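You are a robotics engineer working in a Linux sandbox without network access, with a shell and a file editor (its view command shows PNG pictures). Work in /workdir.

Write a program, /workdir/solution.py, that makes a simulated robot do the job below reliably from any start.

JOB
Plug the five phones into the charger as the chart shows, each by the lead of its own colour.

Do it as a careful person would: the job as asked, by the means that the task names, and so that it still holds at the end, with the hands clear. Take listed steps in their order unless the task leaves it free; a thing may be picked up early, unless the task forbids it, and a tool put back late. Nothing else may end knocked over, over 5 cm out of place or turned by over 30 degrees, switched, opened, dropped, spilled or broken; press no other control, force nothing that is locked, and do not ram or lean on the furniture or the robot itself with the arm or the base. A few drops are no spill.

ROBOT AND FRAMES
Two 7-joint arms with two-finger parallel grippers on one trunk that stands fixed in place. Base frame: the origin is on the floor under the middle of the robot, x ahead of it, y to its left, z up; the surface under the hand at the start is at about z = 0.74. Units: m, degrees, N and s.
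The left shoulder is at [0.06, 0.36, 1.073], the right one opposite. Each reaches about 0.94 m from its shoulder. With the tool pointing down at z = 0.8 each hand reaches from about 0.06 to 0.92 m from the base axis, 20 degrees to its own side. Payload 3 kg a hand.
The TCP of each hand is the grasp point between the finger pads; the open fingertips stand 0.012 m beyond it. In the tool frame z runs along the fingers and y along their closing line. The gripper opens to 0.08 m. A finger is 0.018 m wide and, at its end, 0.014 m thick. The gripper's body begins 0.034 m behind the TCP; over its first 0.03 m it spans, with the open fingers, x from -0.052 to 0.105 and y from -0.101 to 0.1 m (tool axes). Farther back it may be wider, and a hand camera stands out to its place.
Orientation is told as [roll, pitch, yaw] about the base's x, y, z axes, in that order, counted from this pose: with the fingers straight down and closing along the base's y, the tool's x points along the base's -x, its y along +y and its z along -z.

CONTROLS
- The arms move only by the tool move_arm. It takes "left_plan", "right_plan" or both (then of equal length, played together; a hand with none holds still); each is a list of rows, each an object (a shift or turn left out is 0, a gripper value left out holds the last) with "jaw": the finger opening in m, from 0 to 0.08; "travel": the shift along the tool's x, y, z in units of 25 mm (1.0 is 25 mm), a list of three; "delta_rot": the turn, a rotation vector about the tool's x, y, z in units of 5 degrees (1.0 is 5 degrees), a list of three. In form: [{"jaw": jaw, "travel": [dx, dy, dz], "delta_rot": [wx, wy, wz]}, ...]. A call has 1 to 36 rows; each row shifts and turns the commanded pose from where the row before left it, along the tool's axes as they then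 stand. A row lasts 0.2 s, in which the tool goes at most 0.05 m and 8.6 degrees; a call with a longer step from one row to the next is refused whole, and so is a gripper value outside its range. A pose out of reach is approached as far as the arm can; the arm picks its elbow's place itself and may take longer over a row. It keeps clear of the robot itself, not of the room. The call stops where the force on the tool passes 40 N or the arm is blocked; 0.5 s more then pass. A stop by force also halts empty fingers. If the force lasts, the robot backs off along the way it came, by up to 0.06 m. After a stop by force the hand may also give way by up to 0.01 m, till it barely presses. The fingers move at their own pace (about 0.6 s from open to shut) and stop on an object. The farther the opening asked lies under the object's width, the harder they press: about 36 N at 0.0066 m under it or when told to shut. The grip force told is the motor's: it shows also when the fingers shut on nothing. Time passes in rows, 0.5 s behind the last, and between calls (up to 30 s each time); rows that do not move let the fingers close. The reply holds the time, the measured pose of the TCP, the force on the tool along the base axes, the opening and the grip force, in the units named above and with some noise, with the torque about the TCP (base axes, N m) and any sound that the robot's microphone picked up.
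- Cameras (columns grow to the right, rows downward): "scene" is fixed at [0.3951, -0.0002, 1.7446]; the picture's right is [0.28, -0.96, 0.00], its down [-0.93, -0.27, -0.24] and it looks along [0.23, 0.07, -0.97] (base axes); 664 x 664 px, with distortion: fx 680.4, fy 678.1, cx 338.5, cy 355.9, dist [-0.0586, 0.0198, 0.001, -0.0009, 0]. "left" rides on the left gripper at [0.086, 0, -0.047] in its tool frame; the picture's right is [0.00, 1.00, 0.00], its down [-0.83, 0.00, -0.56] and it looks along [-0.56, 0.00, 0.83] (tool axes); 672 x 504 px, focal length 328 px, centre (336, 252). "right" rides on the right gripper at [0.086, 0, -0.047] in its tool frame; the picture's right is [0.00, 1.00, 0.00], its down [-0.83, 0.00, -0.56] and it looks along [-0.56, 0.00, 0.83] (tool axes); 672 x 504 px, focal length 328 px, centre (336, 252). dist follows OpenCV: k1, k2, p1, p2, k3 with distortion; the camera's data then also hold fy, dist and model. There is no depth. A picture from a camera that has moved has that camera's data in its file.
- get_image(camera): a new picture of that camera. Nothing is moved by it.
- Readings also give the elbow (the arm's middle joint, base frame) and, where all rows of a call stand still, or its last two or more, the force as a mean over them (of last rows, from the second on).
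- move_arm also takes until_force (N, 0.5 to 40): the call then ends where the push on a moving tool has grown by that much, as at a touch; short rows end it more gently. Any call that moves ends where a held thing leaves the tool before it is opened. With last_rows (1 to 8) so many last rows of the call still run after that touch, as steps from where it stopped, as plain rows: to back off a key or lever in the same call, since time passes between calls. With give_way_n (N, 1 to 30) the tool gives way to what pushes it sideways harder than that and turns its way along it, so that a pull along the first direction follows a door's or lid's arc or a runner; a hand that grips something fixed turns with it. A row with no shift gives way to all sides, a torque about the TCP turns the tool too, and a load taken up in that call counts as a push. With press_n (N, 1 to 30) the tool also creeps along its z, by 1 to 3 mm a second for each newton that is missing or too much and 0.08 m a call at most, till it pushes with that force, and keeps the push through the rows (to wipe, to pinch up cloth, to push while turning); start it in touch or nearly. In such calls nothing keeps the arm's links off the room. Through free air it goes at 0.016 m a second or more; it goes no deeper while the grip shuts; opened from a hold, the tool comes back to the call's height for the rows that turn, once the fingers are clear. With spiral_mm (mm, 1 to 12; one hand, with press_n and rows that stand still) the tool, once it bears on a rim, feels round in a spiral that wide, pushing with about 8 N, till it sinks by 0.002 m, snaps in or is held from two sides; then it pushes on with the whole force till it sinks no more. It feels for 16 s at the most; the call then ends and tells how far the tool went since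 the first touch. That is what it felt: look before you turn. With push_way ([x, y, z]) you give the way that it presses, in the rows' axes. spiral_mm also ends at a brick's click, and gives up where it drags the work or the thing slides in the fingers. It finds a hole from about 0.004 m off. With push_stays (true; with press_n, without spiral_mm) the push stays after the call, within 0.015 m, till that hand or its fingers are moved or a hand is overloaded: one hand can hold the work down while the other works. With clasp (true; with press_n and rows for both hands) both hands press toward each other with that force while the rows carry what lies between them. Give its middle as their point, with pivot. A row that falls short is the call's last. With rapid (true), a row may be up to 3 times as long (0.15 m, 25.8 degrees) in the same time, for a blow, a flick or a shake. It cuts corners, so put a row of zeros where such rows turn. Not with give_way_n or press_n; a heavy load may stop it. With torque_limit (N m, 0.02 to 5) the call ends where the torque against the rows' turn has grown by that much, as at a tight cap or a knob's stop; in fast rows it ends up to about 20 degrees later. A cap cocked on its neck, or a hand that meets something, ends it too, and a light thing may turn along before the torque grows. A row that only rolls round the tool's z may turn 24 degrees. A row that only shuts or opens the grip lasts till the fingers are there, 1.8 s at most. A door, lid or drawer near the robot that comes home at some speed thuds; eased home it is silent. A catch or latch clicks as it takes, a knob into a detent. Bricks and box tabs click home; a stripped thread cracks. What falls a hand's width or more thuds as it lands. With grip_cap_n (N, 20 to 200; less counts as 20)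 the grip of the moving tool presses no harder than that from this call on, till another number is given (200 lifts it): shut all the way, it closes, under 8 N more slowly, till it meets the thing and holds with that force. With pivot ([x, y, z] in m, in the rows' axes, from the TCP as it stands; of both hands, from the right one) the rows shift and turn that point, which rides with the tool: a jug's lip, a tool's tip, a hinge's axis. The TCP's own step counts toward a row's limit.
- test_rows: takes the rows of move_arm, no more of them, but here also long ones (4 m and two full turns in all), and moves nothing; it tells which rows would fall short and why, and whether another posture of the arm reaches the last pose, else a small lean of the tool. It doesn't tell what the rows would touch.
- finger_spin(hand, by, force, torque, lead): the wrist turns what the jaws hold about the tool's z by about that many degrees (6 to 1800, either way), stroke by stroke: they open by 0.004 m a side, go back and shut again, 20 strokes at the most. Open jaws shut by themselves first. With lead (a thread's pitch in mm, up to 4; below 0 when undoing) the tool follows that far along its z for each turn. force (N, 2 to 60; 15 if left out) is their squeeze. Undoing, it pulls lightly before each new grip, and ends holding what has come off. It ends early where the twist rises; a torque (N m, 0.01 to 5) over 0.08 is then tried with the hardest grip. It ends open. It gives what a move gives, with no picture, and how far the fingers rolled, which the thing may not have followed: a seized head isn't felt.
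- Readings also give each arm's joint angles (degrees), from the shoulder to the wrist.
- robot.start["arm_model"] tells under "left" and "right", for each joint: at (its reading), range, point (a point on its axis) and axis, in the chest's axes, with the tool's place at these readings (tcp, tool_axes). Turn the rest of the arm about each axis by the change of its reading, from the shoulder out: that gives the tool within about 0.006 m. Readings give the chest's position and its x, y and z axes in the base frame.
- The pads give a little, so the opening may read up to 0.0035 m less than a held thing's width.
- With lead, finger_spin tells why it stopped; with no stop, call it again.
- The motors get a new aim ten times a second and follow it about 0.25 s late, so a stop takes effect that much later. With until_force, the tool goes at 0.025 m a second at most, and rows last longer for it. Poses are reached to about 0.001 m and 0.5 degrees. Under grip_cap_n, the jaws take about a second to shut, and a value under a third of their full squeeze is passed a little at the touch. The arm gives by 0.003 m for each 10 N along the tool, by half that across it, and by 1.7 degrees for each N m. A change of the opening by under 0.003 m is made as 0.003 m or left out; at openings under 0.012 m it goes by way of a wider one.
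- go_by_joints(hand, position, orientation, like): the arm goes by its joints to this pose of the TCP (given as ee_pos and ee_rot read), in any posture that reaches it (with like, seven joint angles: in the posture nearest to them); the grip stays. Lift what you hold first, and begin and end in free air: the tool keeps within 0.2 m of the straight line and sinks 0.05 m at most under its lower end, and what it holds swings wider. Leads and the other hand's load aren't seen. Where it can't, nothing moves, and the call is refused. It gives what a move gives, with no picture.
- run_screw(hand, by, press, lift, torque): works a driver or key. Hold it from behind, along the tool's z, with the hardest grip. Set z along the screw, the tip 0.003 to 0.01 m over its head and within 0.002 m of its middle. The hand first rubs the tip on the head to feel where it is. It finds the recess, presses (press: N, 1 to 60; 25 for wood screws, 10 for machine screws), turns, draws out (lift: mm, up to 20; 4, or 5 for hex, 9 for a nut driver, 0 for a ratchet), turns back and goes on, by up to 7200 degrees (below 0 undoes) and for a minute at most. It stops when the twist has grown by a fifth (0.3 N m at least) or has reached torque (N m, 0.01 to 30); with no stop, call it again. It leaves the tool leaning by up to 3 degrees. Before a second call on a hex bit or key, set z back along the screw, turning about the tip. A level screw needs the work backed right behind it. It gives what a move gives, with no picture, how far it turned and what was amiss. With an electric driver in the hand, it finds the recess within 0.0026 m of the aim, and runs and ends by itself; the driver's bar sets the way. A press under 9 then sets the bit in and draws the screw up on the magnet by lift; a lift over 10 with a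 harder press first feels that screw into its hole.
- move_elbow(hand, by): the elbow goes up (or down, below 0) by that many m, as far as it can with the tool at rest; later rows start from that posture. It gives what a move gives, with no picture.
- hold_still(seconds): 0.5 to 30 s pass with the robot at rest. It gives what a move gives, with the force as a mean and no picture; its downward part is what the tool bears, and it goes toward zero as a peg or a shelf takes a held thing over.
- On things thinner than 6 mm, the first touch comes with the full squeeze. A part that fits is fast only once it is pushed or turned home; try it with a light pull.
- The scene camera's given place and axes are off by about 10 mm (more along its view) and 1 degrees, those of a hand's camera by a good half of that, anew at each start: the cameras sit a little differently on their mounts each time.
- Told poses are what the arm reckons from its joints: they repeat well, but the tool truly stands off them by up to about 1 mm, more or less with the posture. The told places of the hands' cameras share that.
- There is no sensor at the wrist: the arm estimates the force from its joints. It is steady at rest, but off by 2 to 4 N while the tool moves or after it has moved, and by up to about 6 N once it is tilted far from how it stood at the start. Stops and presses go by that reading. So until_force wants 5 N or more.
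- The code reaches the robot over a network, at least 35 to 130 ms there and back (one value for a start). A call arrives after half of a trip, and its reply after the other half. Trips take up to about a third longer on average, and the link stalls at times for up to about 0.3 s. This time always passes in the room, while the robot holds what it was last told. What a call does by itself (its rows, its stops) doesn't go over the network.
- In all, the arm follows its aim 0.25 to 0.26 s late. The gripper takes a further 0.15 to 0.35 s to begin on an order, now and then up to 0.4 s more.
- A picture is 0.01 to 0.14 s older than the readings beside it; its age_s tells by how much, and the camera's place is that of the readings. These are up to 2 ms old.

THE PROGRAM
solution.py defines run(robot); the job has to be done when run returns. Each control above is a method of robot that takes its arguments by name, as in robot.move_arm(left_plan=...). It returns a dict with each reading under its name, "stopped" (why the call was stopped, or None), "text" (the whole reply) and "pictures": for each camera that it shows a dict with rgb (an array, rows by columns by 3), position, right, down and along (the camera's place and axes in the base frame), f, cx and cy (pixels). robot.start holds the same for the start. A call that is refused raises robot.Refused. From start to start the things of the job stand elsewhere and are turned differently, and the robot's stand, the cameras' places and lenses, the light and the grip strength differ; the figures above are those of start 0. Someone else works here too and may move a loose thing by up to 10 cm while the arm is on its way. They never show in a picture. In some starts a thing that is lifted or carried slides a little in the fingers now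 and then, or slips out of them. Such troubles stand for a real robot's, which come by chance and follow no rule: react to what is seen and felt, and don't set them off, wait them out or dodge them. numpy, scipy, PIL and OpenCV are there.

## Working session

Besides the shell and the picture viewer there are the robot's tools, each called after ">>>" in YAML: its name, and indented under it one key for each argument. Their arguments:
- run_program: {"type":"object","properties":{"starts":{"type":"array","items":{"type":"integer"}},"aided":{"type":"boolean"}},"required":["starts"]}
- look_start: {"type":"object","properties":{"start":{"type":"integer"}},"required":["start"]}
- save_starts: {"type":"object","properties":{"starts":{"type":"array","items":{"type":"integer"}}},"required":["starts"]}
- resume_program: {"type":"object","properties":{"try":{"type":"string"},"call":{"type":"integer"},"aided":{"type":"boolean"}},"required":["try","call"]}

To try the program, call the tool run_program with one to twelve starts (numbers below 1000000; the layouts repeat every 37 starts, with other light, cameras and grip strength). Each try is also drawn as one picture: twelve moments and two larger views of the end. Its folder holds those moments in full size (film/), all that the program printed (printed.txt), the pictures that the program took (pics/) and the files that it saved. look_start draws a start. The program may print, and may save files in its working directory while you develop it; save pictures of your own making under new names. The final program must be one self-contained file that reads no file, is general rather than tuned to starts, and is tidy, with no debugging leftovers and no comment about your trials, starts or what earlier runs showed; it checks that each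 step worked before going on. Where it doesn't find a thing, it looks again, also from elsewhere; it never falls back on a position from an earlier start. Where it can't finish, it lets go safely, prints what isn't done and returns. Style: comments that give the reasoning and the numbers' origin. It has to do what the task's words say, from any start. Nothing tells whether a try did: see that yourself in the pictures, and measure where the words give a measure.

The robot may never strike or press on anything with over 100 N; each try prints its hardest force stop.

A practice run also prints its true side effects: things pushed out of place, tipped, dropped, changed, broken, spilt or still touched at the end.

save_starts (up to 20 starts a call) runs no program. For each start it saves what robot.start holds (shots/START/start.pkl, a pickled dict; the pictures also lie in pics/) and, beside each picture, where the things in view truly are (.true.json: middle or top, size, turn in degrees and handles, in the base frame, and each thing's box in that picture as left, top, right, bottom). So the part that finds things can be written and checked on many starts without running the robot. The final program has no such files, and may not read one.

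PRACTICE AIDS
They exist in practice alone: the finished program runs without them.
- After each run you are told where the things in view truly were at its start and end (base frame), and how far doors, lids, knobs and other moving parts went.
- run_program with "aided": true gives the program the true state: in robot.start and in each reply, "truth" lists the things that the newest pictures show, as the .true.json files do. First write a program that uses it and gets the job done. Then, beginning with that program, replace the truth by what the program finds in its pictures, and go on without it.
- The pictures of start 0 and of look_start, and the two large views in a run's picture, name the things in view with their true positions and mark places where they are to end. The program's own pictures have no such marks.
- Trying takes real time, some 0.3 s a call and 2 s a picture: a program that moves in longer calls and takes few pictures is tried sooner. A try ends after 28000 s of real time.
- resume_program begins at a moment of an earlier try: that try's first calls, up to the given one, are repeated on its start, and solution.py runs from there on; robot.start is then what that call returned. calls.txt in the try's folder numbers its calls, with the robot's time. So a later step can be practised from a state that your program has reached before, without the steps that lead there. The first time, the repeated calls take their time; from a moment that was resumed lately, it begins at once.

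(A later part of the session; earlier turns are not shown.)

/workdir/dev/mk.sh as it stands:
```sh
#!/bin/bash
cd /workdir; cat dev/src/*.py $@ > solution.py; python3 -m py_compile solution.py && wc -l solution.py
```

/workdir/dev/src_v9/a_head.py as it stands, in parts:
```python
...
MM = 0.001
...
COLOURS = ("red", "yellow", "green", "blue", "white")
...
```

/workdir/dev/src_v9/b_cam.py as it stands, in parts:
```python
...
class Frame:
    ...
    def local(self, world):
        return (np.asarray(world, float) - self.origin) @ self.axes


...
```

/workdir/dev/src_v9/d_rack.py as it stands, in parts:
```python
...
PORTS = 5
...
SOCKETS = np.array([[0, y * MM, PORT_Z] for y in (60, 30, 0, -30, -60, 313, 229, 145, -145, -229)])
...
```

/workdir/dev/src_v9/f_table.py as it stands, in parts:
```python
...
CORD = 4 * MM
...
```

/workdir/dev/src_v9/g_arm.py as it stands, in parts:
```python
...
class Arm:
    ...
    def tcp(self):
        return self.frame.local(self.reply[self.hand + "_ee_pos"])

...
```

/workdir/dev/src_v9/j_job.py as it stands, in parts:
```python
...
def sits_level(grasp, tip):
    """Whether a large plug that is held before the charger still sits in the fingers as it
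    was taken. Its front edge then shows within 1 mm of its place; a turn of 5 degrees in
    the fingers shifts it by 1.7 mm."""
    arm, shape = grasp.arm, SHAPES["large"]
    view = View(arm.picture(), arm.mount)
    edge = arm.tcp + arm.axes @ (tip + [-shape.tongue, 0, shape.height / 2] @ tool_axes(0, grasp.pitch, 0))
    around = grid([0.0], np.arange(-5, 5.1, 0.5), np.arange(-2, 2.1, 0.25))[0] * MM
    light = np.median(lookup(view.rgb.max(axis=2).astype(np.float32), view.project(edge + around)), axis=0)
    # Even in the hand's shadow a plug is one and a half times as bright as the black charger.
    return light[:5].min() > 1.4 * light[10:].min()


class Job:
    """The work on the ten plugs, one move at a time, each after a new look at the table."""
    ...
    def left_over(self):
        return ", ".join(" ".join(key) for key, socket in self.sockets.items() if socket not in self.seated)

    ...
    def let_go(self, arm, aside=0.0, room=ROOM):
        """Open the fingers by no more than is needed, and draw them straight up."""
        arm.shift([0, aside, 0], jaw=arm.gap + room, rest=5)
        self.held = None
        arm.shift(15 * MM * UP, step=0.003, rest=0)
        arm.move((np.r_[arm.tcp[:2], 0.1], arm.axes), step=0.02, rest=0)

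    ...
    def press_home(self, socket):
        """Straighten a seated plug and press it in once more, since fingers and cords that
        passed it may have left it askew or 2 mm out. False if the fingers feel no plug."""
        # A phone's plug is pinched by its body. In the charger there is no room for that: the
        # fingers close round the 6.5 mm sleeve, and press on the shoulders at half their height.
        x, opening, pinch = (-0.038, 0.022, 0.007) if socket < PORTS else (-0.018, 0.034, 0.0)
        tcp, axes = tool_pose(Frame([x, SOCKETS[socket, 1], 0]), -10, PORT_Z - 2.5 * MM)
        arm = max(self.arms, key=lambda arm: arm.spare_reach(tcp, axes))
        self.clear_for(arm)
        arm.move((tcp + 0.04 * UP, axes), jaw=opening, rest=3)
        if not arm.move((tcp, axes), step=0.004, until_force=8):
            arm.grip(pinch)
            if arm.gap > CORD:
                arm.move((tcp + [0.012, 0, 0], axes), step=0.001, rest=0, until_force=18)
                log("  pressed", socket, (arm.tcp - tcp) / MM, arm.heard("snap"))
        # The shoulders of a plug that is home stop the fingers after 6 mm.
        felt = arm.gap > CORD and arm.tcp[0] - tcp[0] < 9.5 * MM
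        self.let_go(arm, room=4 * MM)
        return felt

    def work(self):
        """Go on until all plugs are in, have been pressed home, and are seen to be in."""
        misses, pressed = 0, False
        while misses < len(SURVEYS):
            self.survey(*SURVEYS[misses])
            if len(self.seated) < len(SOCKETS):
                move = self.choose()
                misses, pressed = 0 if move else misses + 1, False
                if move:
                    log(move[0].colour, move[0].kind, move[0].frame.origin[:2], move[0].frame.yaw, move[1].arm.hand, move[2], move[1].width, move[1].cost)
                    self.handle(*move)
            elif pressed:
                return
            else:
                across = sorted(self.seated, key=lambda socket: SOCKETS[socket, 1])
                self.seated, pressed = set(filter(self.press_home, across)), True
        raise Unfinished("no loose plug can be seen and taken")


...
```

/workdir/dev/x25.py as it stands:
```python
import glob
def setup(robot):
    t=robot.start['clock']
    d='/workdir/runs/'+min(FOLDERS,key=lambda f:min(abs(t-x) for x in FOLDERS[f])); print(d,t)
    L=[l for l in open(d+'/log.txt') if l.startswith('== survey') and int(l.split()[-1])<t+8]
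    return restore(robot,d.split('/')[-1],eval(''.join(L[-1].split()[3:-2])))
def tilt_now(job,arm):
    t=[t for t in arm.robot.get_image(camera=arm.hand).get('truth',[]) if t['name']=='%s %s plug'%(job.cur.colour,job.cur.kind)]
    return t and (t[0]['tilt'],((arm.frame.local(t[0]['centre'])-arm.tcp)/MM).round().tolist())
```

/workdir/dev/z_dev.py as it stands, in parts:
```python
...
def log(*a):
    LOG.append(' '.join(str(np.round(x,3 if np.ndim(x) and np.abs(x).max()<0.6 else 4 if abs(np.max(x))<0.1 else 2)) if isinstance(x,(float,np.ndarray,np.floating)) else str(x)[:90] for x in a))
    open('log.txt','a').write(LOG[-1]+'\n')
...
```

>>> resume_program:
  try: "061_start97"
  call: 424
  aided: true

```text
start 97: the program ran to its end; ended at 889 s after 63 calls; force stops 1, the hardest at 42 N; side effects: none; picture: runs/064_start97/film.png
truly, at the start (base frame, m): red charging lead middle [0.44, 0.186, 0.742]; red small plug middle [0.573, 0.161, 0.744], turned -114.0 degrees; red large plug middle [0.547, 0.102, 0.744], turned -114.0 degrees; yellow charging lead middle [0.402, -0.032, 0.742]; yellow small plug middle [0.529, 0.017, 0.744], turned -83.0 degrees; yellow large plug middle [0.537, -0.047, 0.744], turned -83.0 degrees; green charging lead middle [0.53, -0.121, 0.743]; green small plug middle [0.619, -0.019, 0.744], turned -55.0 degrees; green large plug middle [0.657, -0.071, 0.744], turned -55.0 degrees; blue charging lead middle [0.5, -0.174, 0.743]; blue small plug middle [0.635, -0.181, 0.744], turned -79.0 degrees; blue large plug middle [0.623, -0.118, 0.745], turned -79.0 degrees; white charging lead middle [0.491, -0.422, 0.742]; white small plug middle [0.625, -0.403, 0.744], turned -68.0 degrees; white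 large plug middle [0.602, -0.344, 0.744], turned -68.0 degrees; boxed battery middle [0.599, 0.36, 0.748], turned -90.0 degrees
truly, at the end (base frame, m): red charging lead middle [0.561, 0.032, 0.758]; red small plug middle [0.676, 0.157, 0.774], turned -90.0 degrees; red large plug middle [0.677, -0.096, 0.774], turned -90.0 degrees; yellow charging lead middle [0.556, -0.041, 0.757]; yellow small plug middle [0.676, 0.073, 0.774], turned -90.0 degrees; yellow large plug middle [0.675, -0.154, 0.775], turned -96.0 degrees; green charging lead middle [0.548, -0.057, 0.755]; green small plug middle [0.676, -0.011, 0.774], turned -90.0 degrees; green large plug middle [0.677, -0.126, 0.774], turned -90.0 degrees; blue charging lead middle [0.547, -0.255, 0.755]; blue small plug middle [0.676, -0.301, 0.774], turned -90.0 degrees; blue large plug middle [0.677, -0.216, 0.774], turned -90.0 degrees; white charging lead middle [0.553, -0.287, 0.757]; white small plug middle [0.676, -0.385, 0.774], turned -90.0 degrees; white large plug middle [0.677, -0.186, 0.774], turned -90.0 degrees; brown box right front ear middle [0.463, 0.482, 0.741], turned to -0.0 degrees (shut 90.0, open 0.0)
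truly, parts that move: brown box right front ear turns from 90 (shut) to 0 (open) degrees: -0 at the start, -0 to -0 on the way, -0 at the end
/workdir/runs/061_start97 798.1
before 4 r:-9/0/-2 y:-13/0/-3 g:0/0/0 b:6/0/-2 w:0/-1/-0
  gap 0.0079 r:-9/0/-2 y:-13/0/-3 g:0/0/0 b:3/0/-2 w:0/0/-0
  p [4.8, 0.4, -0.7] [-4, -2, 0] : the force on the tool changed by as much as was asked; the commanded pose now  r:-9/0/-2 y:-13/0/-3 g:0/0/0 b:0/1/-0 w:0/0/-0
  p [5.6, 0.4, -0.9] [-28, -4, 3]  r:-9/0/-2 y:-13/0/-3 g:0/0/0 b:0/1/-0 w:0/0/-0
before 3 r:-9/0/-2 y:-13/0/-3 g:0/0/0 b:0/0/-0 w:0/-1/-0
  gap 0.0076 r:-9/0/-2 y:-13/0/-3 g:0/0/0 b:0/0/-0 w:0/-1/-0
  p [5.8, 0.9, -1.7] [-21, -2, 3]  r:-9/0/-2 y:-13/0/-3 g:0/0/0 b:0/0/-0 w:0/2/-0
  p [5.5, 2.1, -3.7] [-4, -2, 1]  the force on the tool passed its limit at 42 N (the readings are from after the r:-9/0/-2 y:-13/0/-3 g:0/0/0 b:0/0/-0 w:0/1/-0
before 2 r:-9/0/-2 y:-13/0/-3 g:0/0/0 b:0/0/-0 w:0/0/-0
  gap 0.0072 r:-9/0/-2 y:-11/2/-3 g:0/0/0 b:0/0/-0 w:0/0/-0
  p [3.3, 0.2, -1.2] [-3, -3, 1] : the force on the tool changed by as much as was asked; the commanded pose now  r:-9/0/-2 y:-12/5/-2 g:0/0/0 b:0/0/-0 w:0/0/-0
  p [3.6, 0.3, -1.5] [-3, -2, 2] : the force on the tool changed by as much as was asked; the commanded pose now  r:-9/0/-2 y:-11/5/-2 g:0/0/0 b:0/0/-0 w:0/0/-0
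before 1 r:-9/0/-2 y:-11/4/-2 g:0/0/0 b:0/0/-0 w:0/0/-0
  gap 0.0065 r:-9/0/-2 y:-10/4/-2 g:0/0/0 b:0/0/-0 w:0/0/-0
  p [5.2, 0.6, -0.5] [-1, -1, 1] : the force on the tool changed by as much as was asked; the commanded pose now  r:-9/0/-2 y:-11/4/-2 g:0/0/0 b:0/0/-0 w:0/0/-0
  p [5.3, 0.6, -0.4] [-1, 0, 1]  the force on the tool changed by as much as was asked; the commanded pose now l r:-9/0/-2 y:-11/4/-2 g:0/0/0 b:0/0/-0 w:0/0/-0
before 0 r:-9/0/-2 y:-6/-5/-2 g:0/0/0 b:0/0/-0 w:0/0/-0
  gap 0.0068 r:-3/0/-2 y:-6/-5/-2 g:0/0/0 b:0/0/-0 w:0/0/-0
  p [5.2, -0.2, -1.2] [-1, -1, -1] : the force on the tool changed by as much as was asked; the commanded pose now  r:0/2/-1 y:-6/-4/-2 g:0/0/0 b:0/0/-0 w:0/0/-0
  p [5.3, 0.3, -0.9] [-1, -1, 1]  the force on the tool changed by as much as was asked; the commanded pose now l r:0/0/0 y:-6/-4/-2 g:0/0/0 b:0/0/-0 w:0/0/-0
end r:0/0/0 y:-6/-4/-2 g:0/0/0 b:0/0/-0 w:0/0/-0
```

```bash
cd /workdir/dev; cat > t27.py <<'EOF'
import glob,re,numpy as np,os
def nums(l): return [float(x) for x in re.findall(r'-?\d+\.?\d*(?:e-?\d+)?',l)]
for d in sorted(glob.glob('../runs/0[3-9]*')):
    if not os.path.exists(d+'/log.txt') or int(d[8:11])<38: continue
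    P=[nums(l) for l in open(d+'/log.txt') if l.startswith('  pressed')][-10:]
    if len(P)<10: continue
    a=np.array([p[1] for p in P if p[0]<5]); b=np.array([p[1] for p in P if p[0]>=5])
    print(d[8:],a.round(1),'%.1f'%(np.median(a)-a.min()),b.round(1))
EOF
python3 t27.py
```

```text
038_start118 [5.7 5.7 5.6 5.6 6.2] 0.1 [0.9 0.5 0.5 0.  0.6]
038_start121 [5.9 5.2 5.4 5.5 5.4] 0.2 [1.8 0.4 0.7 0.7 1.1]
038_start128 [6.  5.6 5.9 6.1 6.2] 0.3 [-0.3 -0.   0.7  0.5 -0.2]
038_start129 [5.1 5.2 5.4 5.6 5.7] 0.3 [ 0.8 -0.7 -0.4 -0.1 -0.1]
038_start130 [6.1 5.6 5.4 6.4 6.8] 0.6 [-0.1  0.3  0.3  0.4 -0.2]
038_start131 [5.7 5.6 5.3 5.1 5.6] 0.4 [ 1.1 -0.4  0.3 -0.1 -0. ]
038_start133 [5.8 5.8 5.6 5.4 5.4] 0.2 [ 0.2 -0.1  1.  -0.5  0.5]
038_start134 [5.7 5.5 5.8 5.2 5.3] 0.3 [ 0.2  0.2  0.3 -0.3  0.6]
039_start155 [5.9 5.9 6.4 5.7 6.2] 0.2 [ 0.4  0.8  0.2  0.1 -0.1]
039_start166 [5.3 5.2 5.2 5.6 5.7] 0.1 [ 0.8  0.8  0.2 -0.2 -0.4]
039_start167 [6.3 6.  6.1 6.2 6.5] 0.3 [ 0.5  0.5 -0.2  0.7 -0.4]
039_start203 [5.8 5.8 6.1 5.4 6. ] 0.5 [0.6 0.1 0.1 1.1 0.3]
054_start131 [5.7 5.5 6.  4.9 5.8] 0.8 [0.  0.8 0.2 0.7 0. ]
054_start158 [5.8 6.2 6.4 5.5 5.9] 0.4 [ 0.5  1.1 -0.3 -0.  -0.2]
054_start192 [6.  5.3 5.9 5.  5.2] 0.4 [ 0.3 -0.3  0.  -0.3  0.7]
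054_start45 [5.5 5.4 5.5 5.2 5.6] 0.2 [ 0.   0.5  0.6 -0.4 -0.5]
054_start57 [5.7 6.  5.6 6.2 6. ] 0.4 [-0.1  0.5  0.5 -0.2 -0.4]
054_start94 [5.2 6.  5.5 5.6 6. ] 0.3 [ 0.5  0.1 -0.4  0.8  1.1]
054_start97 [5.  4.8 5.  5.1 4.9] 0.2 [-0.1  0.4  0.3  1.3 -0.4]
059_start241 [6.1 5.4 5.7 5.7 5.5] 0.3 [ 0.5  1.   0.2 -0.3 -0.8]
059_start242 [5.5 5.2 5.1 6.5 6.5] 0.4 [ 0.9 -0.2  0.1  0.9 -0.1]
059_start243 [5.7 5.9 6.2 6.4 6.3] 0.6 [ 0.3 -0.2 -0.1  0.3  0.4]
059_start244 [5.4 5.4 5.6 5.8 5.4] 0.1 [ 0.6 -0.3  0.2  0.1  0.1]
059_start246 [6.2 6.  6.  5.8 6.4] 0.3 [ 0.2 -0.5  0.1 -0.  -0.3]
059_start247 [5.7 5.2 4.6 5.  6. ] 0.5 [-0.6  0.4  0.8  0.5  0.8]
059_start248 [5.4 5.8 5.6 6.4 6.5] 0.4 [ 0.7  0.   0.1 -0.3 -0.4]
059_start249 [5.9 6.2 5.9 5.7 5.8] 0.2 [-0.8  0.   0.5  0.5  0.4]
059_start250 [6.2 5.6 5.6 5.4 5.6] 0.2 [ 0.2  0.3 -0.   0.4 -0.2]
061_start129 [5.5 5.6 5.6 6.1 6.1] 0.1 [-0.2  0.4 -0.6  0.6  0.7]
061_start131 [5.6 5.6 6.  5.9 5.9] 0.3 [ 0.8  0.5  0.2 -0.2  0.5]
061_start158 [5.  5.2 5.2 5.2 5.4] 0.1 [ 0.2  0.4  0.4 -0.1 -0.4]
061_start166 [6.3 6.2 5.7 6.  5.7] 0.3 [ 0.  -0.5  0.2  1.1  0.5]
061_start192 [5.9 6.2 6.4 6.1 6.4] 0.3 [0.9 0.5 0.4 0.5 0.4]
061_start245 [5.8 5.5 5.8 5.5 5.4] 0.1 [ 1.2  1.6  0.8 -0.4  0.1]
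061_start44 [5.9 5.8 5.9 6.2 5.9] 0.1 [ 0.1 -0.5  0.4  0.2 -0.4]
061_start97 [4.8 5.1 3.4 5.4 4.6] 1.4 [ 0.4  0.  -0.3  0.4  0.1]
```

```bash
cd /workdir; python3 - <<'EOF'
p='dev/src/j_job.py'; s=open(p).read()
s=s.replace('''    was taken. Its front edge then shows within 1 mm of its place; a turn of 5 degrees in
    the fingers shifts it by 1.7 mm."""''','''    was taken. Its front edge then shows within 1.5 mm of its place; a turn of 5 degrees in
    the fingers shifts it by 1.7 mm."""''')
s=s.replace("np.arange(-2, 2.1, 0.25))[0] * MM","np.arange(-2.5, 2.1, 0.25))[0] * MM")
s=s.replace("light[:5].min() > 1.4 * light[10:].min()","light[:5].min() > 1.4 * light[12:].min()")
s=s.replace('''passed it may have left it askew or 2 mm out. False if the fingers feel no plug."""''','''passed it may have left it askew or 2 mm out. Returns how far the fingers got with
        that; if they feel no plug, it is noted as loose."""''')
s=s.replace('''        felt = arm.gap > CORD and arm.tcp[0] - tcp[0] < 9.5 * MM
        self.let_go(arm, room=4 * MM)
        return felt
''','''        depth = arm.tcp[0] - tcp[0]
        if arm.gap < CORD or depth > 9.5 * MM:
            self.seated.remove(socket)
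        self.let_go(arm, room=4 * MM)
        return depth

    def press_all(self):
        """Press all plugs home from right to left, and the charger's again while one is wedged."""
        sockets = np.argsort(SOCKETS[:, 1]).tolist()
        for _ in range(3):
            depths = {socket: self.press_home(socket) for socket in sockets}
            sockets = [socket for socket in sockets if socket < PORTS]
            # Straight plugs stop the fingers alike, within 0.8 mm, and one that is wedged askew
            # over 1 mm earlier. The fingers free it sideways when they let go of its neighbour.
            wedged = min(sockets, key=depths.get)
            if self.left_over() or depths[wedged] > np.median([depths[own] for own in sockets]) - 0.9 * MM:
                return
        print(f"The plug in port {wedged + 1} may be left askew.")
''')
s=s.replace('''                across = sorted(self.seated, key=lambda socket: SOCKETS[socket, 1])
                self.seated, pressed = set(filter(self.press_home, across)), True
''','''                self.press_all()
                pressed = True
''')
open(p,'w').write(s)
EOF
cat > dev/x31.py <<'EOF'
FOLDERS={'061_start97':[0]}
def TT(arm,names=('yellow',)):
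    T=arm.robot.get_image(camera=arm.hand).get('truth',[])
    return ' '.join('%s:%d/%d/%.0f'%(t['name'][0],t['yaw']+90,t['tilt']-90,arm.frame.local(t['centre'])[0]/MM+6.8) for t in T if t['name'] in ['%s large plug'%n for n in names])
_ph=Job.press_home
def ph(self,s):
    r=_ph(self,s); print(s,round(r/MM,1),TT(self.arms[1],COLOURS) if s<5 else ''); return r
Job.press_home=ph
def run(robot):
    job=setup(robot); job.press_all()
EOF
dev/mk.sh dev/z_dev.py dev/xh.py dev/x25.py dev/x31.py
```

```text
1719 solution.py
```

>>> resume_program:
  try: "061_start97"
  call: 424
  aided: true

```text
start 97: the program ran to its end; ended at 944 s after 78 calls; force stops 0; side effects: none; picture: runs/065_start97/film.png
truly, at the start (base frame, m): red charging lead middle [0.44, 0.186, 0.742]; red small plug middle [0.573, 0.161, 0.744], turned -114.0 degrees; red large plug middle [0.547, 0.102, 0.744], turned -114.0 degrees; yellow charging lead middle [0.402, -0.032, 0.742]; yellow small plug middle [0.529, 0.017, 0.744], turned -83.0 degrees; yellow large plug middle [0.537, -0.047, 0.744], turned -83.0 degrees; green charging lead middle [0.53, -0.121, 0.743]; green small plug middle [0.619, -0.019, 0.744], turned -55.0 degrees; green large plug middle [0.657, -0.071, 0.744], turned -55.0 degrees; blue charging lead middle [0.5, -0.174, 0.743]; blue small plug middle [0.635, -0.181, 0.744], turned -79.0 degrees; blue large plug middle [0.623, -0.118, 0.745], turned -79.0 degrees; white charging lead middle [0.491, -0.422, 0.742]; white small plug middle [0.625, -0.403, 0.744], turned -68.0 degrees; white large plug middle [0.602, -0.344, 0.744], turned -68.0 degrees; boxed battery middle [0.599, 0.36, 0.748], turned -90.0 degrees
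truly, at the end (base frame, m): red charging lead middle [0.56, 0.032, 0.758]; red small plug middle [0.676, 0.157, 0.774], turned -90.0 degrees; red large plug middle [0.676, -0.096, 0.774], turned -90.0 degrees; yellow charging lead middle [0.557, -0.042, 0.755]; yellow small plug middle [0.676, 0.073, 0.774], turned -90.0 degrees; yellow large plug middle [0.676, -0.155, 0.773], turned -90.0 degrees; green charging lead middle [0.549, -0.057, 0.755]; green small plug middle [0.676, -0.011, 0.774], turned -90.0 degrees; green large plug middle [0.677, -0.126, 0.774], turned -90.0 degrees; blue charging lead middle [0.547, -0.255, 0.755]; blue small plug middle [0.676, -0.301, 0.774], turned -90.0 degrees; blue large plug middle [0.677, -0.216, 0.774], turned -90.0 degrees; white charging lead middle [0.553, -0.287, 0.758]; white small plug middle [0.676, -0.385, 0.774], turned -90.0 degrees; white large plug middle [0.677, -0.186, 0.774], turned -90.0 degrees; boxed battery middle [0.599, 0.36, 0.748], turned -90.0 degrees
truly, parts that move: brown box right front ear turns from 90 (shut) to 0 (open) degrees: -0 at the start, -0 to -0 on the way, -0 at the end
/workdir/runs/061_start97 798.1
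9 0.3 
8 0.6 
4 5.2 r:-9/0/-2 y:-13/0/-3 g:0/0/0 b:0/0/-0 w:0/0/-0
3 5.1 r:-9/0/-2 y:-13/0/-3 g:0/0/0 b:0/0/-0 w:0/0/-0
2 4.6 r:-9/0/-2 y:0/3/-1 g:0/0/0 b:0/0/-0 w:0/0/-0
1 5.3 r:-9/0/-2 y:0/3/-1 g:0/0/0 b:0/0/-0 w:0/0/-0
0 4.8 r:0/1/-1 y:0/3/-1 g:0/0/0 b:0/0/-0 w:0/0/-0
7 0.6 
6 0.5 
5 -0.2
```

```bash
cd /workdir; dev/mk.sh dev/z_dev.py; cp -r dev/src dev/src_v10; cat > dev/q.sh <<'EOF'
#!/bin/bash
cd /workdir; for d in runs/$1_*; do python3 dev/lg.py -q $d | sed 's/\[carried[^]]*\] None\]//g; s/\[spread[^]]*\]//g; s/ p-10//g; s/  */ /g' | cut -c1-${2:-1200}; done
EOF
chmod +x dev/q.sh
```

```text
1662 solution.py
```

>>> run_program:
  starts: [251,252,253,254,255,256,257,258,259,260,261,262]

```text
start 251: the program ran to its end; ended at 765 s after 408 calls; force stops 0; side effects: none; picture: runs/066_start251/film.png
truly, at the start (base frame, m): red charging lead middle [0.621, 0.141, 0.742]; red small plug middle [0.75, 0.182, 0.744], turned -86.0 degrees; red large plug middle [0.755, 0.119, 0.744], turned -86.0 degrees; yellow charging lead middle [0.583, 0.02, 0.742]; yellow small plug middle [0.701, 0.087, 0.744], turned -74.0 degrees; yellow large plug middle [0.719, 0.026, 0.744], turned -74.0 degrees; green charging lead middle [0.584, -0.109, 0.742]; green small plug middle [0.708, -0.054, 0.744], turned -79.0 degrees; green large plug middle [0.72, -0.117, 0.744], turned -79.0 degrees; blue charging lead middle [0.602, -0.296, 0.742]; blue small plug middle [0.729, -0.26, 0.744], turned -63.0 degrees; blue large plug middle [0.705, -0.201, 0.744], turned -60.0 degrees; white charging lead middle [0.563, -0.385, 0.743]; white small plug middle [0.705, -0.398, 0.744], turned -88.0 degrees; white large plug middle [0.682, -0.346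, 0.745], turned -90.0 degrees; boxed battery middle [0.699, 0.36, 0.748], turned -90.0 degrees
truly, at the end (base frame, m): red charging lead middle [0.66, 0.031, 0.757]; red small plug middle [0.776, 0.157, 0.774], turned -90.0 degrees; red large plug middle [0.776, -0.096, 0.774], turned -90.0 degrees; yellow charging lead middle [0.657, -0.041, 0.758]; yellow small plug middle [0.776, 0.073, 0.774], turned -90.0 degrees; yellow large plug middle [0.776, -0.156, 0.774], turned -90.0 degrees; green charging lead middle [0.648, -0.068, 0.755]; green small plug middle [0.776, -0.011, 0.774], turned -90.0 degrees; green large plug middle [0.777, -0.126, 0.774], turned -90.0 degrees; blue charging lead middle [0.647, -0.263, 0.755]; blue small plug middle [0.776, -0.301, 0.774], turned -90.0 degrees; blue large plug middle [0.777, -0.216, 0.774], turned -90.0 degrees; white charging lead middle [0.653, -0.287, 0.758]; white small plug middle [0.776, -0.385, 0.774], turned -90.0 degrees; white large plug middle [0.777, -0.186, 0.774], turned -90.0 degrees; brown box right front ear middle [0.563, 0.482, 0.741], turned to -0.0 degrees (shut 90.0, open 0.0)
truly, parts that move: brown box right front ear turns from 90 (shut) to 0 (open) degrees: -0 at the start, -0 to -0 on the way, -0 at the end
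All five phones are plugged in as the chart shows.
MB 312 moves 11 {0: 2}

start 252: the program ran to its end; ended at 837 s after 450 calls; force stops 0; side effects: none; picture: runs/066_start252/film.png
truly, at the start (base frame, m): red charging lead middle [0.554, 0.336, 0.742]; red small plug middle [0.687, 0.311, 0.744], turned -114.0 degrees; red large plug middle [0.661, 0.252, 0.744], turned -114.0 degrees; yellow charging lead middle [0.425, 0.032, 0.741]; yellow small plug middle [0.559, 0.052, 0.744], turned -95.0 degrees; yellow large plug middle [0.554, -0.012, 0.745], turned -95.0 degrees; green charging lead middle [0.568, -0.02, 0.742]; green small plug middle [0.7, 0.01, 0.744], turned -91.0 degrees; green large plug middle [0.699, -0.054, 0.744], turned -91.0 degrees; blue charging lead middle [0.484, -0.16, 0.744]; blue small plug middle [0.617, -0.129, 0.744], turned -68.0 degrees; blue large plug middle [0.587, -0.073, 0.744], turned -63.0 degrees; white charging lead middle [0.511, -0.209, 0.742]; white small plug middle [0.632, -0.269, 0.744], turned -103.0 degrees; white large plug middle [0.647, -0.207, 0.744], turned -99.0 degrees; boxed battery middle [0.649, 0.46, 0.748], turned -90.0 degrees
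truly, at the end (base frame, m): red charging lead middle [0.611, 0.131, 0.757]; red small plug middle [0.726, 0.257, 0.774], turned -90.0 degrees; red large plug middle [0.726, 0.004, 0.774], turned -90.0 degrees; yellow charging lead middle [0.607, 0.059, 0.757]; yellow small plug middle [0.726, 0.173, 0.774], turned -90.0 degrees; yellow large plug middle [0.726, -0.055, 0.774], turned -90.0 degrees; green charging lead middle [0.598, 0.033, 0.754]; green small plug middle [0.726, 0.089, 0.774], turned -90.0 degrees; green large plug middle [0.726, -0.026, 0.774], turned -90.0 degrees; blue charging lead middle [0.598, -0.171, 0.756]; blue small plug middle [0.726, -0.201, 0.774], turned -90.0 degrees; blue large plug middle [0.727, -0.116, 0.774], turned -90.0 degrees; white charging lead middle [0.603, -0.183, 0.758]; white small plug middle [0.726, -0.285, 0.774], turned -90.0 degrees; white large plug middle [0.726, -0.086, 0.775], turned -90.0 degrees; phone body middle [0.527, -0.568, 0.748], turned -90.0 degrees
truly, parts that move: brown box right front ear turns from 90 (shut) to 0 (open) degrees: -0 at the start, -0 to -0 on the way, -0 at the end
All five phones are plugged in as the chart shows.
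MB 312 moves 15 {0: 2, 2: 2, 3: 2, 4: 3}

start 253: the program ran to its end; ended at 847 s after 452 calls; force stops 0; side effects: none; picture: runs/066_start253/film.png
truly, at the start (base frame, m): red charging lead middle [0.614, 0.278, 0.742]; red small plug middle [0.75, 0.27, 0.744], turned -107.0 degrees; red large plug middle [0.731, 0.209, 0.744], turned -107.0 degrees; yellow charging lead middle [0.565, 0.083, 0.742]; yellow small plug middle [0.695, 0.122, 0.744], turned -87.0 degrees; yellow large plug middle [0.698, 0.058, 0.744], turned -87.0 degrees; green charging lead middle [0.611, -0.023, 0.742]; green small plug middle [0.737, -0.004, 0.744], turned -85.0 degrees; green large plug middle [0.743, -0.068, 0.744], turned -85.0 degrees; blue charging lead middle [0.539, -0.117, 0.742]; blue small plug middle [0.673, -0.133, 0.744], turned -83.0 degrees; blue large plug middle [0.666, -0.07, 0.744], turned -83.0 degrees; white charging lead middle [0.595, -0.28, 0.742]; white small plug middle [0.731, -0.28, 0.744], turned -76.0 degrees; white large plug middle [0.716, -0.218, 0.744], turned -76.0 degrees; boxed battery middle [0.699, 0.46, 0.748], turned -90.0 degrees
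truly, at the end (base frame, m): red charging lead middle [0.66, 0.13, 0.759]; red small plug middle [0.776, 0.257, 0.774], turned -90.0 degrees; red large plug middle [0.776, 0.004, 0.774], turned -90.0 degrees; yellow charging lead middle [0.657, 0.063, 0.758]; yellow small plug middle [0.776, 0.173, 0.774], turned -90.0 degrees; yellow large plug middle [0.777, -0.055, 0.774], turned -90.0 degrees; green charging lead middle [0.65, 0.05, 0.754]; green small plug middle [0.776, 0.089, 0.774], turned -90.0 degrees; green large plug middle [0.776, -0.026, 0.774], turned -90.0 degrees; blue charging lead middle [0.647, -0.163, 0.755]; blue small plug middle [0.776, -0.201, 0.774], turned -90.0 degrees; blue large plug middle [0.777, -0.116, 0.774], turned -90.0 degrees; white charging lead middle [0.653, -0.186, 0.758]; white small plug middle [0.776, -0.285, 0.774], turned -90.0 degrees; white large plug middle [0.777, -0.086, 0.774], turned -90.0 degrees; phone body middle [0.577, -0.568, 0.748], turned -90.0 degrees
truly, parts that move: brown box right front ear turns from 90 (shut) to 0 (open) degrees: -0 at the start, -0 to -0 on the way, -0 at the end
All five phones are plugged in as the chart shows.
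MB 312 moves 15 {0: 2, 2: 4, 3: 2}

start 254: the program ran to its end; ended at 747 s after 410 calls; force stops 0; side effects: none; picture: runs/066_start254/film.png
truly, at the start (base frame, m): red charging lead middle [0.539, 0.367, 0.742]; red small plug middle [0.672, 0.34, 0.744], turned -115.0 degrees; red large plug middle [0.646, 0.282, 0.744], turned -115.0 degrees; yellow charging lead middle [0.605, 0.23, 0.742]; yellow small plug middle [0.74, 0.227, 0.744], turned -105.0 degrees; yellow large plug middle [0.724, 0.165, 0.744], turned -105.0 degrees; green charging lead middle [0.581, 0.02, 0.743]; green small plug middle [0.668, 0.128, 0.744], turned -53.0 degrees; green large plug middle [0.702, 0.074, 0.744], turned -56.0 degrees; blue charging lead middle [0.55, -0.071, 0.742]; blue small plug middle [0.681, -0.101, 0.744], turned -93.0 degrees; blue large plug middle [0.682, -0.037, 0.744], turned -88.0 degrees; white charging lead middle [0.521, -0.178, 0.742]; white small plug middle [0.654, -0.207, 0.744], turned -89.0 degrees; white large plug middle [0.653, -0.143, 0.744], turned -89.0 degrees; phone body middle [0.577, -0.468, 0.748], turned -90.0 degrees
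truly, at the end (base frame, m): red charging lead middle [0.661, 0.231, 0.757]; red small plug middle [0.776, 0.357, 0.774], turned -90.0 degrees; red large plug middle [0.776, 0.104, 0.774], turned -90.0 degrees; yellow charging lead middle [0.657, 0.16, 0.757]; yellow small plug middle [0.776, 0.273, 0.774], turned -90.0 degrees; yellow large plug middle [0.777, 0.044, 0.774], turned -90.0 degrees; green charging lead middle [0.648, 0.124, 0.754]; green small plug middle [0.776, 0.189, 0.774], turned -90.0 degrees; green large plug middle [0.776, 0.074, 0.774], turned -90.0 degrees; blue charging lead middle [0.647, -0.063, 0.757]; blue small plug middle [0.776, -0.1, 0.774], turned -90.0 degrees; blue large plug middle [0.776, -0.016, 0.775], turned -89.0 degrees; white charging lead middle [0.653, -0.086, 0.759]; white small plug middle [0.776, -0.184, 0.774], turned -90.0 degrees; white large plug middle [0.776, 0.014, 0.774], turned -90.0 degrees; phone body middle [0.577, -0.468, 0.748], turned -90.0 degrees
truly, parts that move: brown box right side turns from 90 (shut) to 0 (open) degrees: 0 at the start, 0 to 0 on the way, 0 at the end
All five phones are plugged in as the chart shows.
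MB 312 moves 13 {4: 2, 7: 3}

start 255: the program ran to its end; ended at 873 s after 461 calls; force stops 0; side effects: none; picture: runs/066_start255/film.png
truly, at the start (base frame, m): red charging lead middle [0.579, 0.389, 0.742]; red small plug middle [0.708, 0.347, 0.744], turned -121.0 degrees; red large plug middle [0.675, 0.292, 0.744], turned -121.0 degrees; yellow charging lead middle [0.51, 0.244, 0.742]; yellow small plug middle [0.644, 0.226, 0.744], turned -111.0 degrees; yellow large plug middle [0.621, 0.166, 0.744], turned -111.0 degrees; green charging lead middle [0.585, 0.118, 0.742]; green small plug middle [0.72, 0.115, 0.744], turned -105.0 degrees; green large plug middle [0.704, 0.053, 0.744], turned -105.0 degrees; blue charging lead middle [0.586, -0.101, 0.745]; blue small plug middle [0.718, -0.086, 0.744], turned -70.0 degrees; blue large plug middle [0.696, -0.025, 0.744], turned -70.0 degrees; white charging lead middle [0.483, -0.097, 0.741]; white small plug middle [0.618, -0.112, 0.744], turned -83.0 degrees; white large plug middle [0.61, -0.048, 0.744], turned -83.0 degrees; boxed battery middle [0.699, 0.56, 0.748], turned -90.0 degrees
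truly, at the end (base frame, m): red charging lead middle [0.661, 0.23, 0.757]; red small plug middle [0.776, 0.357, 0.774], turned -90.0 degrees; red large plug middle [0.776, 0.104, 0.774], turned -90.0 degrees; yellow charging lead middle [0.656, 0.162, 0.757]; yellow small plug middle [0.776, 0.273, 0.774], turned -90.0 degrees; yellow large plug middle [0.776, 0.044, 0.774], turned -91.0 degrees; green charging lead middle [0.648, 0.135, 0.755]; green small plug middle [0.776, 0.189, 0.774], turned -90.0 degrees; green large plug middle [0.777, 0.074, 0.774], turned -90.0 degrees; blue charging lead middle [0.649, -0.071, 0.757]; blue small plug middle [0.776, -0.101, 0.774], turned -90.0 degrees; blue large plug middle [0.777, -0.016, 0.774], turned -90.0 degrees; white charging lead middle [0.653, -0.084, 0.756]; white small plug middle [0.776, -0.185, 0.774], turned -90.0 degrees; white large plug middle [0.776, 0.014, 0.774], turned -90.0 degrees; phone body middle [0.577, -0.468, 0.748], turned -90.0 degrees
The large white plug did not go in, and has to be taken anew.
All five phones are plugged in as the chart shows.
MB 312 moves 14 {2: 2, 3: 2, 4: 3}

start 256: the program ran to its end; ended at 796 s after 435 calls; force stops 0; side effects: none; picture: runs/066_start256/film.png
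truly, at the start (base frame, m): red charging lead middle [0.597, 0.233, 0.742]; red small plug middle [0.702, 0.319, 0.744], turned -65.0 degrees; red large plug middle [0.73, 0.261, 0.744], turned -65.0 degrees; yellow charging lead middle [0.538, 0.089, 0.743]; yellow small plug middle [0.663, 0.047, 0.744], turned -121.0 degrees; yellow large plug middle [0.637, -0.007, 0.744], turned -120.0 degrees; green charging lead middle [0.636, 0.055, 0.742]; green small plug middle [0.771, 0.048, 0.744], turned -107.0 degrees; green large plug middle [0.753, -0.013, 0.744], turned -107.0 degrees; blue charging lead middle [0.535, -0.095, 0.743]; blue small plug middle [0.634, -0.201, 0.744], turned -129.0 degrees; blue large plug middle [0.67, -0.103, 0.744], turned -110.0 degrees; white charging lead middle [0.637, -0.183, 0.742]; white small plug middle [0.77, -0.206, 0.744], turned -87.0 degrees; white large plug middle [0.767, -0.142, 0.744], turned -88.0 degrees; boxed battery middle [0.699, 0.46, 0.748], turned -90.0 degrees
truly, at the end (base frame, m): red charging lead middle [0.66, 0.131, 0.759]; red small plug middle [0.776, 0.257, 0.774], turned -90.0 degrees; red large plug middle [0.776, 0.004, 0.775], turned -91.0 degrees; yellow charging lead middle [0.657, 0.056, 0.757]; yellow small plug middle [0.776, 0.173, 0.774], turned -90.0 degrees; yellow large plug middle [0.777, -0.056, 0.774], turned -90.0 degrees; green charging lead middle [0.649, 0.043, 0.754]; green small plug middle [0.776, 0.089, 0.774], turned -90.0 degrees; green large plug middle [0.776, -0.025, 0.774], turned -90.0 degrees; blue charging lead middle [0.647, -0.165, 0.757]; blue small plug middle [0.776, -0.201, 0.774], turned -90.0 degrees; blue large plug middle [0.777, -0.116,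 0.774], turned -90.0 degrees; white charging lead middle [0.653, -0.185, 0.755]; white small plug middle [0.776, -0.285, 0.774], turned -90.0 degrees; white large plug middle [0.776, -0.086, 0.774], turned -90.0 degrees; phone body middle [0.577, -0.568, 0.748], turned -90.0 degrees
truly, parts that move: brown box right front ear turns from 90 (shut) to 0 (open) degrees: -0 at the start, -0 to -0 on the way, -0 at the end
All five phones are plugged in as the chart shows.
MB 312 moves 14 {0: 2, 1: 2, 4: 3}

start 257: the program ran to its end; ended at 1109 s after 582 calls; force stops 0; side effects: none; picture: runs/066_start257/film.png
truly, at the start (base frame, m): red charging lead middle [0.54, 0.214, 0.742]; red small plug middle [0.67, 0.176, 0.744], turned -120.0 degrees; red large plug middle [0.638, 0.12, 0.744], turned -120.0 degrees; yellow charging lead middle [0.597, 0.096, 0.744]; yellow small plug middle [0.728, 0.113, 0.744], turned -95.0 degrees; yellow large plug middle [0.722, 0.049, 0.744], turned -95.0 degrees; green charging lead middle [0.571, 0.058, 0.743]; green small plug middle [0.692, -0.001, 0.744], turned -126.0 degrees; green large plug middle [0.645, -0.059, 0.745], turned -136.0 degrees; blue charging lead middle [0.591, -0.045, 0.742]; blue small plug middle [0.694, -0.133, 0.744], turned -118.0 degrees; blue large plug middle [0.723, -0.076, 0.744], turned -120.0 degrees; white charging lead middle [0.6, -0.247, 0.742]; white small plug middle [0.705, -0.333, 0.744], turned -116.0 degrees; white large plug middle [0.733, -0.276, 0.744], turned -116.0 degrees; phone body middle [0.577, -0.568, 0.748], turned -90.0 degrees
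truly, at the end (base frame, m): red charging lead middle [0.661, 0.133, 0.761]; red small plug middle [0.776, 0.257, 0.774], turned -90.0 degrees; red large plug middle [0.776, 0.004, 0.775], turned -91.0 degrees; yellow charging lead middle [0.698, 0.036, 0.769]; yellow small plug middle [0.776, 0.173, 0.774], turned 90.0 degrees; yellow large plug middle [0.776, -0.056, 0.774], turned -90.0 degrees; green charging lead middle [0.648, 0.032, 0.754]; green small plug middle [0.776, 0.089, 0.774], turned -90.0 degrees; green large plug middle [0.776, -0.026, 0.775], turned -90.0 degrees; blue charging lead middle [0.647, -0.158, 0.755]; blue small plug middle [0.776, -0.201, 0.774], turned -90.0 degrees; blue large plug middle [0.776, -0.116, 0.774], turned -90.0 degrees; white charging lead middle [0.653, -0.187, 0.758]; white small plug middle [0.776, -0.285, 0.774], turned -90.0 degrees; white large plug middle [0.776, -0.086, 0.774], turned -90.0 degrees; phone body middle [0.577, -0.568, 0.748], turned -90.0 degrees
truly, parts that move: brown box right front ear turns from 90 (shut) to 0 (open) degrees: -0 at the start, -0 to -0 on the way, -0 at the end
The large yellow plug has come out again.
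The small yellow plug has come out again.
The fingers did not get hold of the large yellow plug.
The fingers did not get hold of the large yellow plug.
The fingers did not get hold of the large yellow plug.
The fingers did not get hold of the large yellow plug.
All five phones are plugged in as the chart shows.
MB 312 moves 22 {0: 3, 2: 8, 3: 3, 6: 2}

start 258: the program ran to its end; ended at 697 s after 377 calls; force stops 0; side effects: none; picture: runs/066_start258/film.png
truly, at the start (base frame, m): red charging lead middle [0.489, 0.177, 0.742]; red small plug middle [0.623, 0.199, 0.744], turned -94.0 degrees; red large plug middle [0.619, 0.135, 0.744], turned -94.0 degrees; yellow charging lead middle [0.563, -0.035, 0.742]; yellow small plug middle [0.668, 0.039, 0.744], turned -73.0 degrees; yellow large plug middle [0.705, -0.013, 0.744], turned -68.0 degrees; green charging lead middle [0.551, -0.096, 0.744]; green small plug middle [0.674, -0.09, 0.744], turned -108.0 degrees; green large plug middle [0.684, -0.155, 0.744], turned -105.0 degrees; blue charging lead middle [0.518, -0.327, 0.742]; blue small plug middle [0.65, -0.294, 0.744], turned -62.0 degrees; blue large plug middle [0.62, -0.238, 0.744], turned -62.0 degrees; white charging lead middle [0.542, -0.457, 0.742]; white small plug middle [0.674, -0.423, 0.744], turned -62.0 degrees; white large plug middle [0.644, -0.366, 0.744], turned -62.0 degrees
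truly, at the end (base frame, m): red charging lead middle [0.61, 0.031, 0.758]; red small plug middle [0.726, 0.157, 0.774], turned -90.0 degrees; red large plug middle [0.726, -0.095, 0.774], turned -90.0 degrees; yellow charging lead middle [0.607, -0.04, 0.756]; yellow small plug middle [0.726, 0.073, 0.774], turned -90.0 degrees; yellow large plug middle [0.726, -0.156, 0.774], turned -90.0 degrees; green charging lead middle [0.598, -0.071, 0.755]; green small plug middle [0.726, -0.011, 0.774], turned -90.0 degrees; green large plug middle [0.727, -0.126, 0.774], turned -90.0 degrees; blue charging lead middle [0.597, -0.264, 0.755]; blue small plug middle [0.726, -0.301, 0.774], turned -90.0 degrees; blue large plug middle [0.727, -0.216, 0.774], turned -90.0 degrees; white charging lead middle [0.603, -0.286, 0.758]; white small plug middle [0.726, -0.385, 0.774], turned -90.0 degrees; white large plug middle [0.727, -0.186, 0.774], turned -90.0 degrees; brown box right front ear middle [0.513, 0.482, 0.741], turned to -0.0 degrees (shut 90.0, open 0.0)
truly, parts that move: brown box right front ear turns from 90 (shut) to 0 (open) degrees: -0 at the start, -0 to -0 on the way, -0 at the end
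All five phones are plugged in as the chart shows.
MB 312 moves 11 {7: 2}

start 259: the program ran to its end; ended at 778 s after 411 calls; force stops 0; side effects: none; picture: runs/066_start259/film.png
truly, at the start (base frame, m): red charging lead middle [0.638, 0.331, 0.742]; red small plug middle [0.77, 0.299, 0.744], turned -117.0 degrees; red large plug middle [0.741, 0.242, 0.744], turned -117.0 degrees; yellow charging lead middle [0.477, 0.034, 0.741]; yellow small plug middle [0.601, 0.089, 0.744], turned -80.0 degrees; yellow large plug middle [0.613, 0.026, 0.744], turned -80.0 degrees; green charging lead middle [0.567, 0.058, 0.744]; green small plug middle [0.698, 0.086, 0.744], turned -94.0 degrees; green large plug middle [0.694, 0.022, 0.744], turned -94.0 degrees; blue charging lead middle [0.625, -0.126, 0.742]; blue small plug middle [0.76, -0.138, 0.744], turned -81.0 degrees; blue large plug middle [0.751, -0.075, 0.744], turned -81.0 degrees; white charging lead middle [0.591, -0.25, 0.742]; white small plug middle [0.722, -0.285, 0.744], turned -91.0 degrees; white large plug middle [0.723, -0.221, 0.744], turned -91.0 degrees; boxed battery middle [0.699, 0.51, 0.748], turned -90.0 degrees
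truly, at the end (base frame, m): red charging lead middle [0.66, 0.18, 0.759]; red small plug middle [0.776, 0.307, 0.774], turned -90.0 degrees; red large plug middle [0.776, 0.054, 0.775], turned -90.0 degrees; yellow charging lead middle [0.657, 0.107, 0.757]; yellow small plug middle [0.776, 0.223, 0.774], turned -90.0 degrees; yellow large plug middle [0.776, -0.006, 0.775], turned -90.0 degrees; green charging lead middle [0.649, 0.088, 0.756]; green small plug middle [0.776, 0.139, 0.774], turned -90.0 degrees; green large plug middle [0.776, 0.024, 0.775], turned -90.0 degrees; blue charging lead middle [0.647, -0.114, 0.755]; blue small plug middle [0.776, -0.151, 0.774], turned -90.0 degrees; blue large plug middle [0.776, -0.066, 0.774], turned -90.0 degrees; white charging lead middle [0.653, -0.137, 0.758]; white small plug middle [0.776, -0.235, 0.774], turned -90.0 degrees; white large plug middle [0.776, -0.036, 0.774], turned -90.0 degrees; phone body middle [0.577, -0.518, 0.748], turned -90.0 degrees
truly, parts that move: brown box right front ear turns from 90 (shut) to 0 (open) degrees: -0 at the start, -0 to -0 on the way, -0 at the end
All five phones are plugged in as the chart shows.
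MB 312 moves 13 {0: 2, 1: 2, 3: 2}

start 260: the program ran to its end; ended at 551 s after 298 calls; force stops 0; side effects: none; picture: runs/066_start260/film.png
truly, at the start (base frame, m): red charging lead middle [0.586, 0.338, 0.742]; red small plug middle [0.713, 0.289, 0.744], turned -125.0 degrees; red large plug middle [0.676, 0.236, 0.744], turned -125.0 degrees; yellow charging lead middle [0.531, 0.147, 0.742]; yellow small plug middle [0.665, 0.17, 0.744], turned -94.0 degrees; yellow large plug middle [0.66, 0.106, 0.744], turned -94.0 degrees; green charging lead middle [0.57, -0.015, 0.742]; green small plug middle [0.688, 0.051, 0.744], turned -74.0 degrees; green large plug middle [0.706, -0.01, 0.744], turned -74.0 degrees; blue charging lead middle [0.529, -0.111, 0.743]; blue small plug middle [0.661, -0.138, 0.744], turned -90.0 degrees; blue large plug middle [0.661, -0.074, 0.744], turned -86.0 degrees; white charging lead middle [0.475, -0.166, 0.743]; white small plug middle [0.589, -0.252, 0.744], turned -116.0 degrees; white large plug middle [0.596, -0.197, 0.745], turned -120.0 degrees; boxed battery middle [0.649, 0.51, 0.748], turned -90.0 degrees
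truly, at the end (base frame, m): red charging lead middle [0.61, 0.181, 0.758]; red small plug middle [0.726, 0.307, 0.774], turned -90.0 degrees; red large plug middle [0.726, 0.054, 0.774], turned -91.0 degrees; yellow charging lead middle [0.607, 0.109, 0.757]; yellow small plug middle [0.726, 0.223, 0.774], turned -90.0 degrees; yellow large plug middle [0.726, -0.006, 0.774], turned -90.0 degrees; green charging lead middle [0.598, 0.083, 0.755]; green small plug middle [0.726, 0.139, 0.774], turned -90.0 degrees; green large plug middle [0.726, 0.023, 0.774], turned -87.0 degrees; blue charging lead middle [0.598, -0.122, 0.757]; blue small plug middle [0.726, -0.151, 0.774], turned -90.0 degrees; blue large plug middle [0.727, -0.065, 0.774], turned -90.0 degrees; white charging lead middle [0.488, -0.169, 0.743]; white small plug middle [0.589, -0.252, 0.744], turned -116.0 degrees; white large plug middle [0.619, -0.209, 0.745], turned -116.0 degrees; phone body middle [0.527, -0.518, 0.748], turned -90.0 degrees
truly, parts that move: brown box right front ear turns from 90 (shut) to 0 (open) degrees: -0 at the start, -0 to -0 on the way, -0 at the end
Not done: no loose plug can be seen and taken. Plugs that are not in: white large, white small.
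MB 312 moves 12 {0: 2, 2: 3, 3: 0}

start 261: the program ran to its end; ended at 829 s after 427 calls; force stops 0; side effects: none; picture: runs/066_start261/film.png
truly, at the start (base frame, m): red charging lead middle [0.544, 0.215, 0.742]; red small plug middle [0.679, 0.215, 0.744], turned -103.0 degrees; red large plug middle [0.665, 0.153, 0.744], turned -103.0 degrees; yellow charging lead middle [0.494, 0.013, 0.742]; yellow small plug middle [0.629, 0.004, 0.744], turned -107.0 degrees; yellow large plug middle [0.61, -0.057, 0.744], turned -107.0 degrees; green charging lead middle [0.578, 0.038, 0.742]; green small plug middle [0.704, -0.017, 0.744], turned -127.0 degrees; green large plug middle [0.661, -0.065, 0.744], turned -119.0 degrees; blue charging lead middle [0.614, -0.116, 0.742]; blue small plug middle [0.717, -0.201, 0.744], turned -119.0 degrees; blue large plug middle [0.748, -0.145, 0.744], turned -119.0 degrees; white charging lead middle [0.59, -0.338, 0.742]; white small plug middle [0.719, -0.38, 0.744], turned -94.0 degrees; white large plug middle [0.725, -0.316, 0.744], turned -94.0 degrees; boxed battery middle [0.699, 0.41, 0.748], turned -90.0 degrees
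truly, at the end (base frame, m): red charging lead middle [0.66, 0.081, 0.758]; red small plug middle [0.776, 0.207, 0.774], turned -90.0 degrees; red large plug middle [0.777, -0.045, 0.774], turned -90.0 degrees; yellow charging lead middle [0.657, 0.006, 0.757]; yellow small plug middle [0.776, 0.123, 0.774], turned -90.0 degrees; yellow large plug middle [0.776, -0.106, 0.774], turned -90.0 degrees; green charging lead middle [0.649, -0.008, 0.754]; green small plug middle [0.776, 0.039, 0.774], turned -90.0 degrees; green large plug middle [0.777, -0.076, 0.774], turned -90.0 degrees; blue charging lead middle [0.647, -0.219, 0.755]; blue small plug middle [0.776, -0.251, 0.774], turned -90.0 degrees; blue large plug middle [0.776, -0.166, 0.774], turned -90.0 degrees; white charging lead middle [0.653, -0.236, 0.758]; white small plug middle [0.776, -0.335, 0.774], turned -90.0 degrees; white large plug middle [0.777, -0.135, 0.774], turned -90.0 degrees; brown box right front ear middle [0.563, 0.532, 0.741], turned to -0.0 degrees (shut 90.0, open 0.0)
truly, parts that move: brown box right front ear turns from 90 (shut) to 0 (open) degrees: -0 at the start, -0 to -0 on the way, -0 at the end
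The large green plug did not go in, and has to be taken anew.
All five phones are plugged in as the chart shows.
MB 312 moves 13 {1: 3, 3: 2}

start 262: the program ran to its end; ended at 772 s after 411 calls; force stops 0; side effects: none; picture: runs/066_start262/film.png
truly, at the start (base frame, m): red charging lead middle [0.483, 0.321, 0.742]; red small plug middle [0.617, 0.301, 0.744], turned -112.0 degrees; red large plug middle [0.594, 0.242, 0.744], turned -112.0 degrees; yellow charging lead middle [0.456, 0.147, 0.742]; yellow small plug middle [0.582, 0.199, 0.744], turned -81.0 degrees; yellow large plug middle [0.592, 0.136, 0.744], turned -81.0 degrees; green charging lead middle [0.523, 0.052, 0.742]; green small plug middle [0.658, 0.049, 0.744], turned -105.0 degrees; green large plug middle [0.642, -0.013, 0.744], turned -105.0 degrees; blue charging lead middle [0.454, -0.114, 0.742]; blue small plug middle [0.588, -0.101, 0.744], turned -71.0 degrees; blue large plug middle [0.567, -0.041, 0.744], turned -71.0 degrees; white charging lead middle [0.533, -0.203, 0.742]; white small plug middle [0.656, -0.262, 0.744], turned -102.0 degrees; white large plug middle [0.669, -0.199, 0.744], turned -102.0 degrees; boxed battery middle [0.599, 0.51, 0.748], turned -90.0 degrees
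truly, at the end (base frame, m): red charging lead middle [0.561, 0.181, 0.758]; red small plug middle [0.676, 0.307, 0.774], turned -90.0 degrees; red large plug middle [0.676, 0.054, 0.774], turned -90.0 degrees; yellow charging lead middle [0.557, 0.109, 0.758]; yellow small plug middle [0.676, 0.223, 0.774], turned -90.0 degrees; yellow large plug middle [0.677, -0.006, 0.774], turned -90.0 degrees; green charging lead middle [0.548, 0.084, 0.755]; green small plug middle [0.676, 0.139, 0.774], turned -90.0 degrees; green large plug middle [0.676, 0.024, 0.774], turned -90.0 degrees; blue charging lead middle [0.547, -0.114, 0.755]; blue small plug middle [0.676, -0.151, 0.774], turned -90.0 degrees; blue large plug middle [0.677, -0.066, 0.774], turned -90.0 degrees; white charging lead middle [0.553, -0.136, 0.758]; white small plug middle [0.676, -0.235, 0.774], turned -90.0 degrees; white large plug middle [0.677, -0.036, 0.774], turned -90.0 degrees; phone body middle [0.477, -0.518, 0.748], turned -90.0 degrees
truly, parts that move: brown box wall top turns from 90 (shut) to 0 (open) degrees: -0 at the start, -0 to -0 on the way, -0 at the end; brown box front wall turns from 90 (shut) to 0 (open) degrees: -0 at the start, -0 to -0 on the way, -0 at the end; brown box inner wall turns from 90 (shut) to 0 (open) degrees: -0 at the start, -0 to -0 on the way, -0 at the end
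All five phones are plugged in as the chart shows.
MB 312 moves 13 {0: 2, 2: 2, 3: 2}
```

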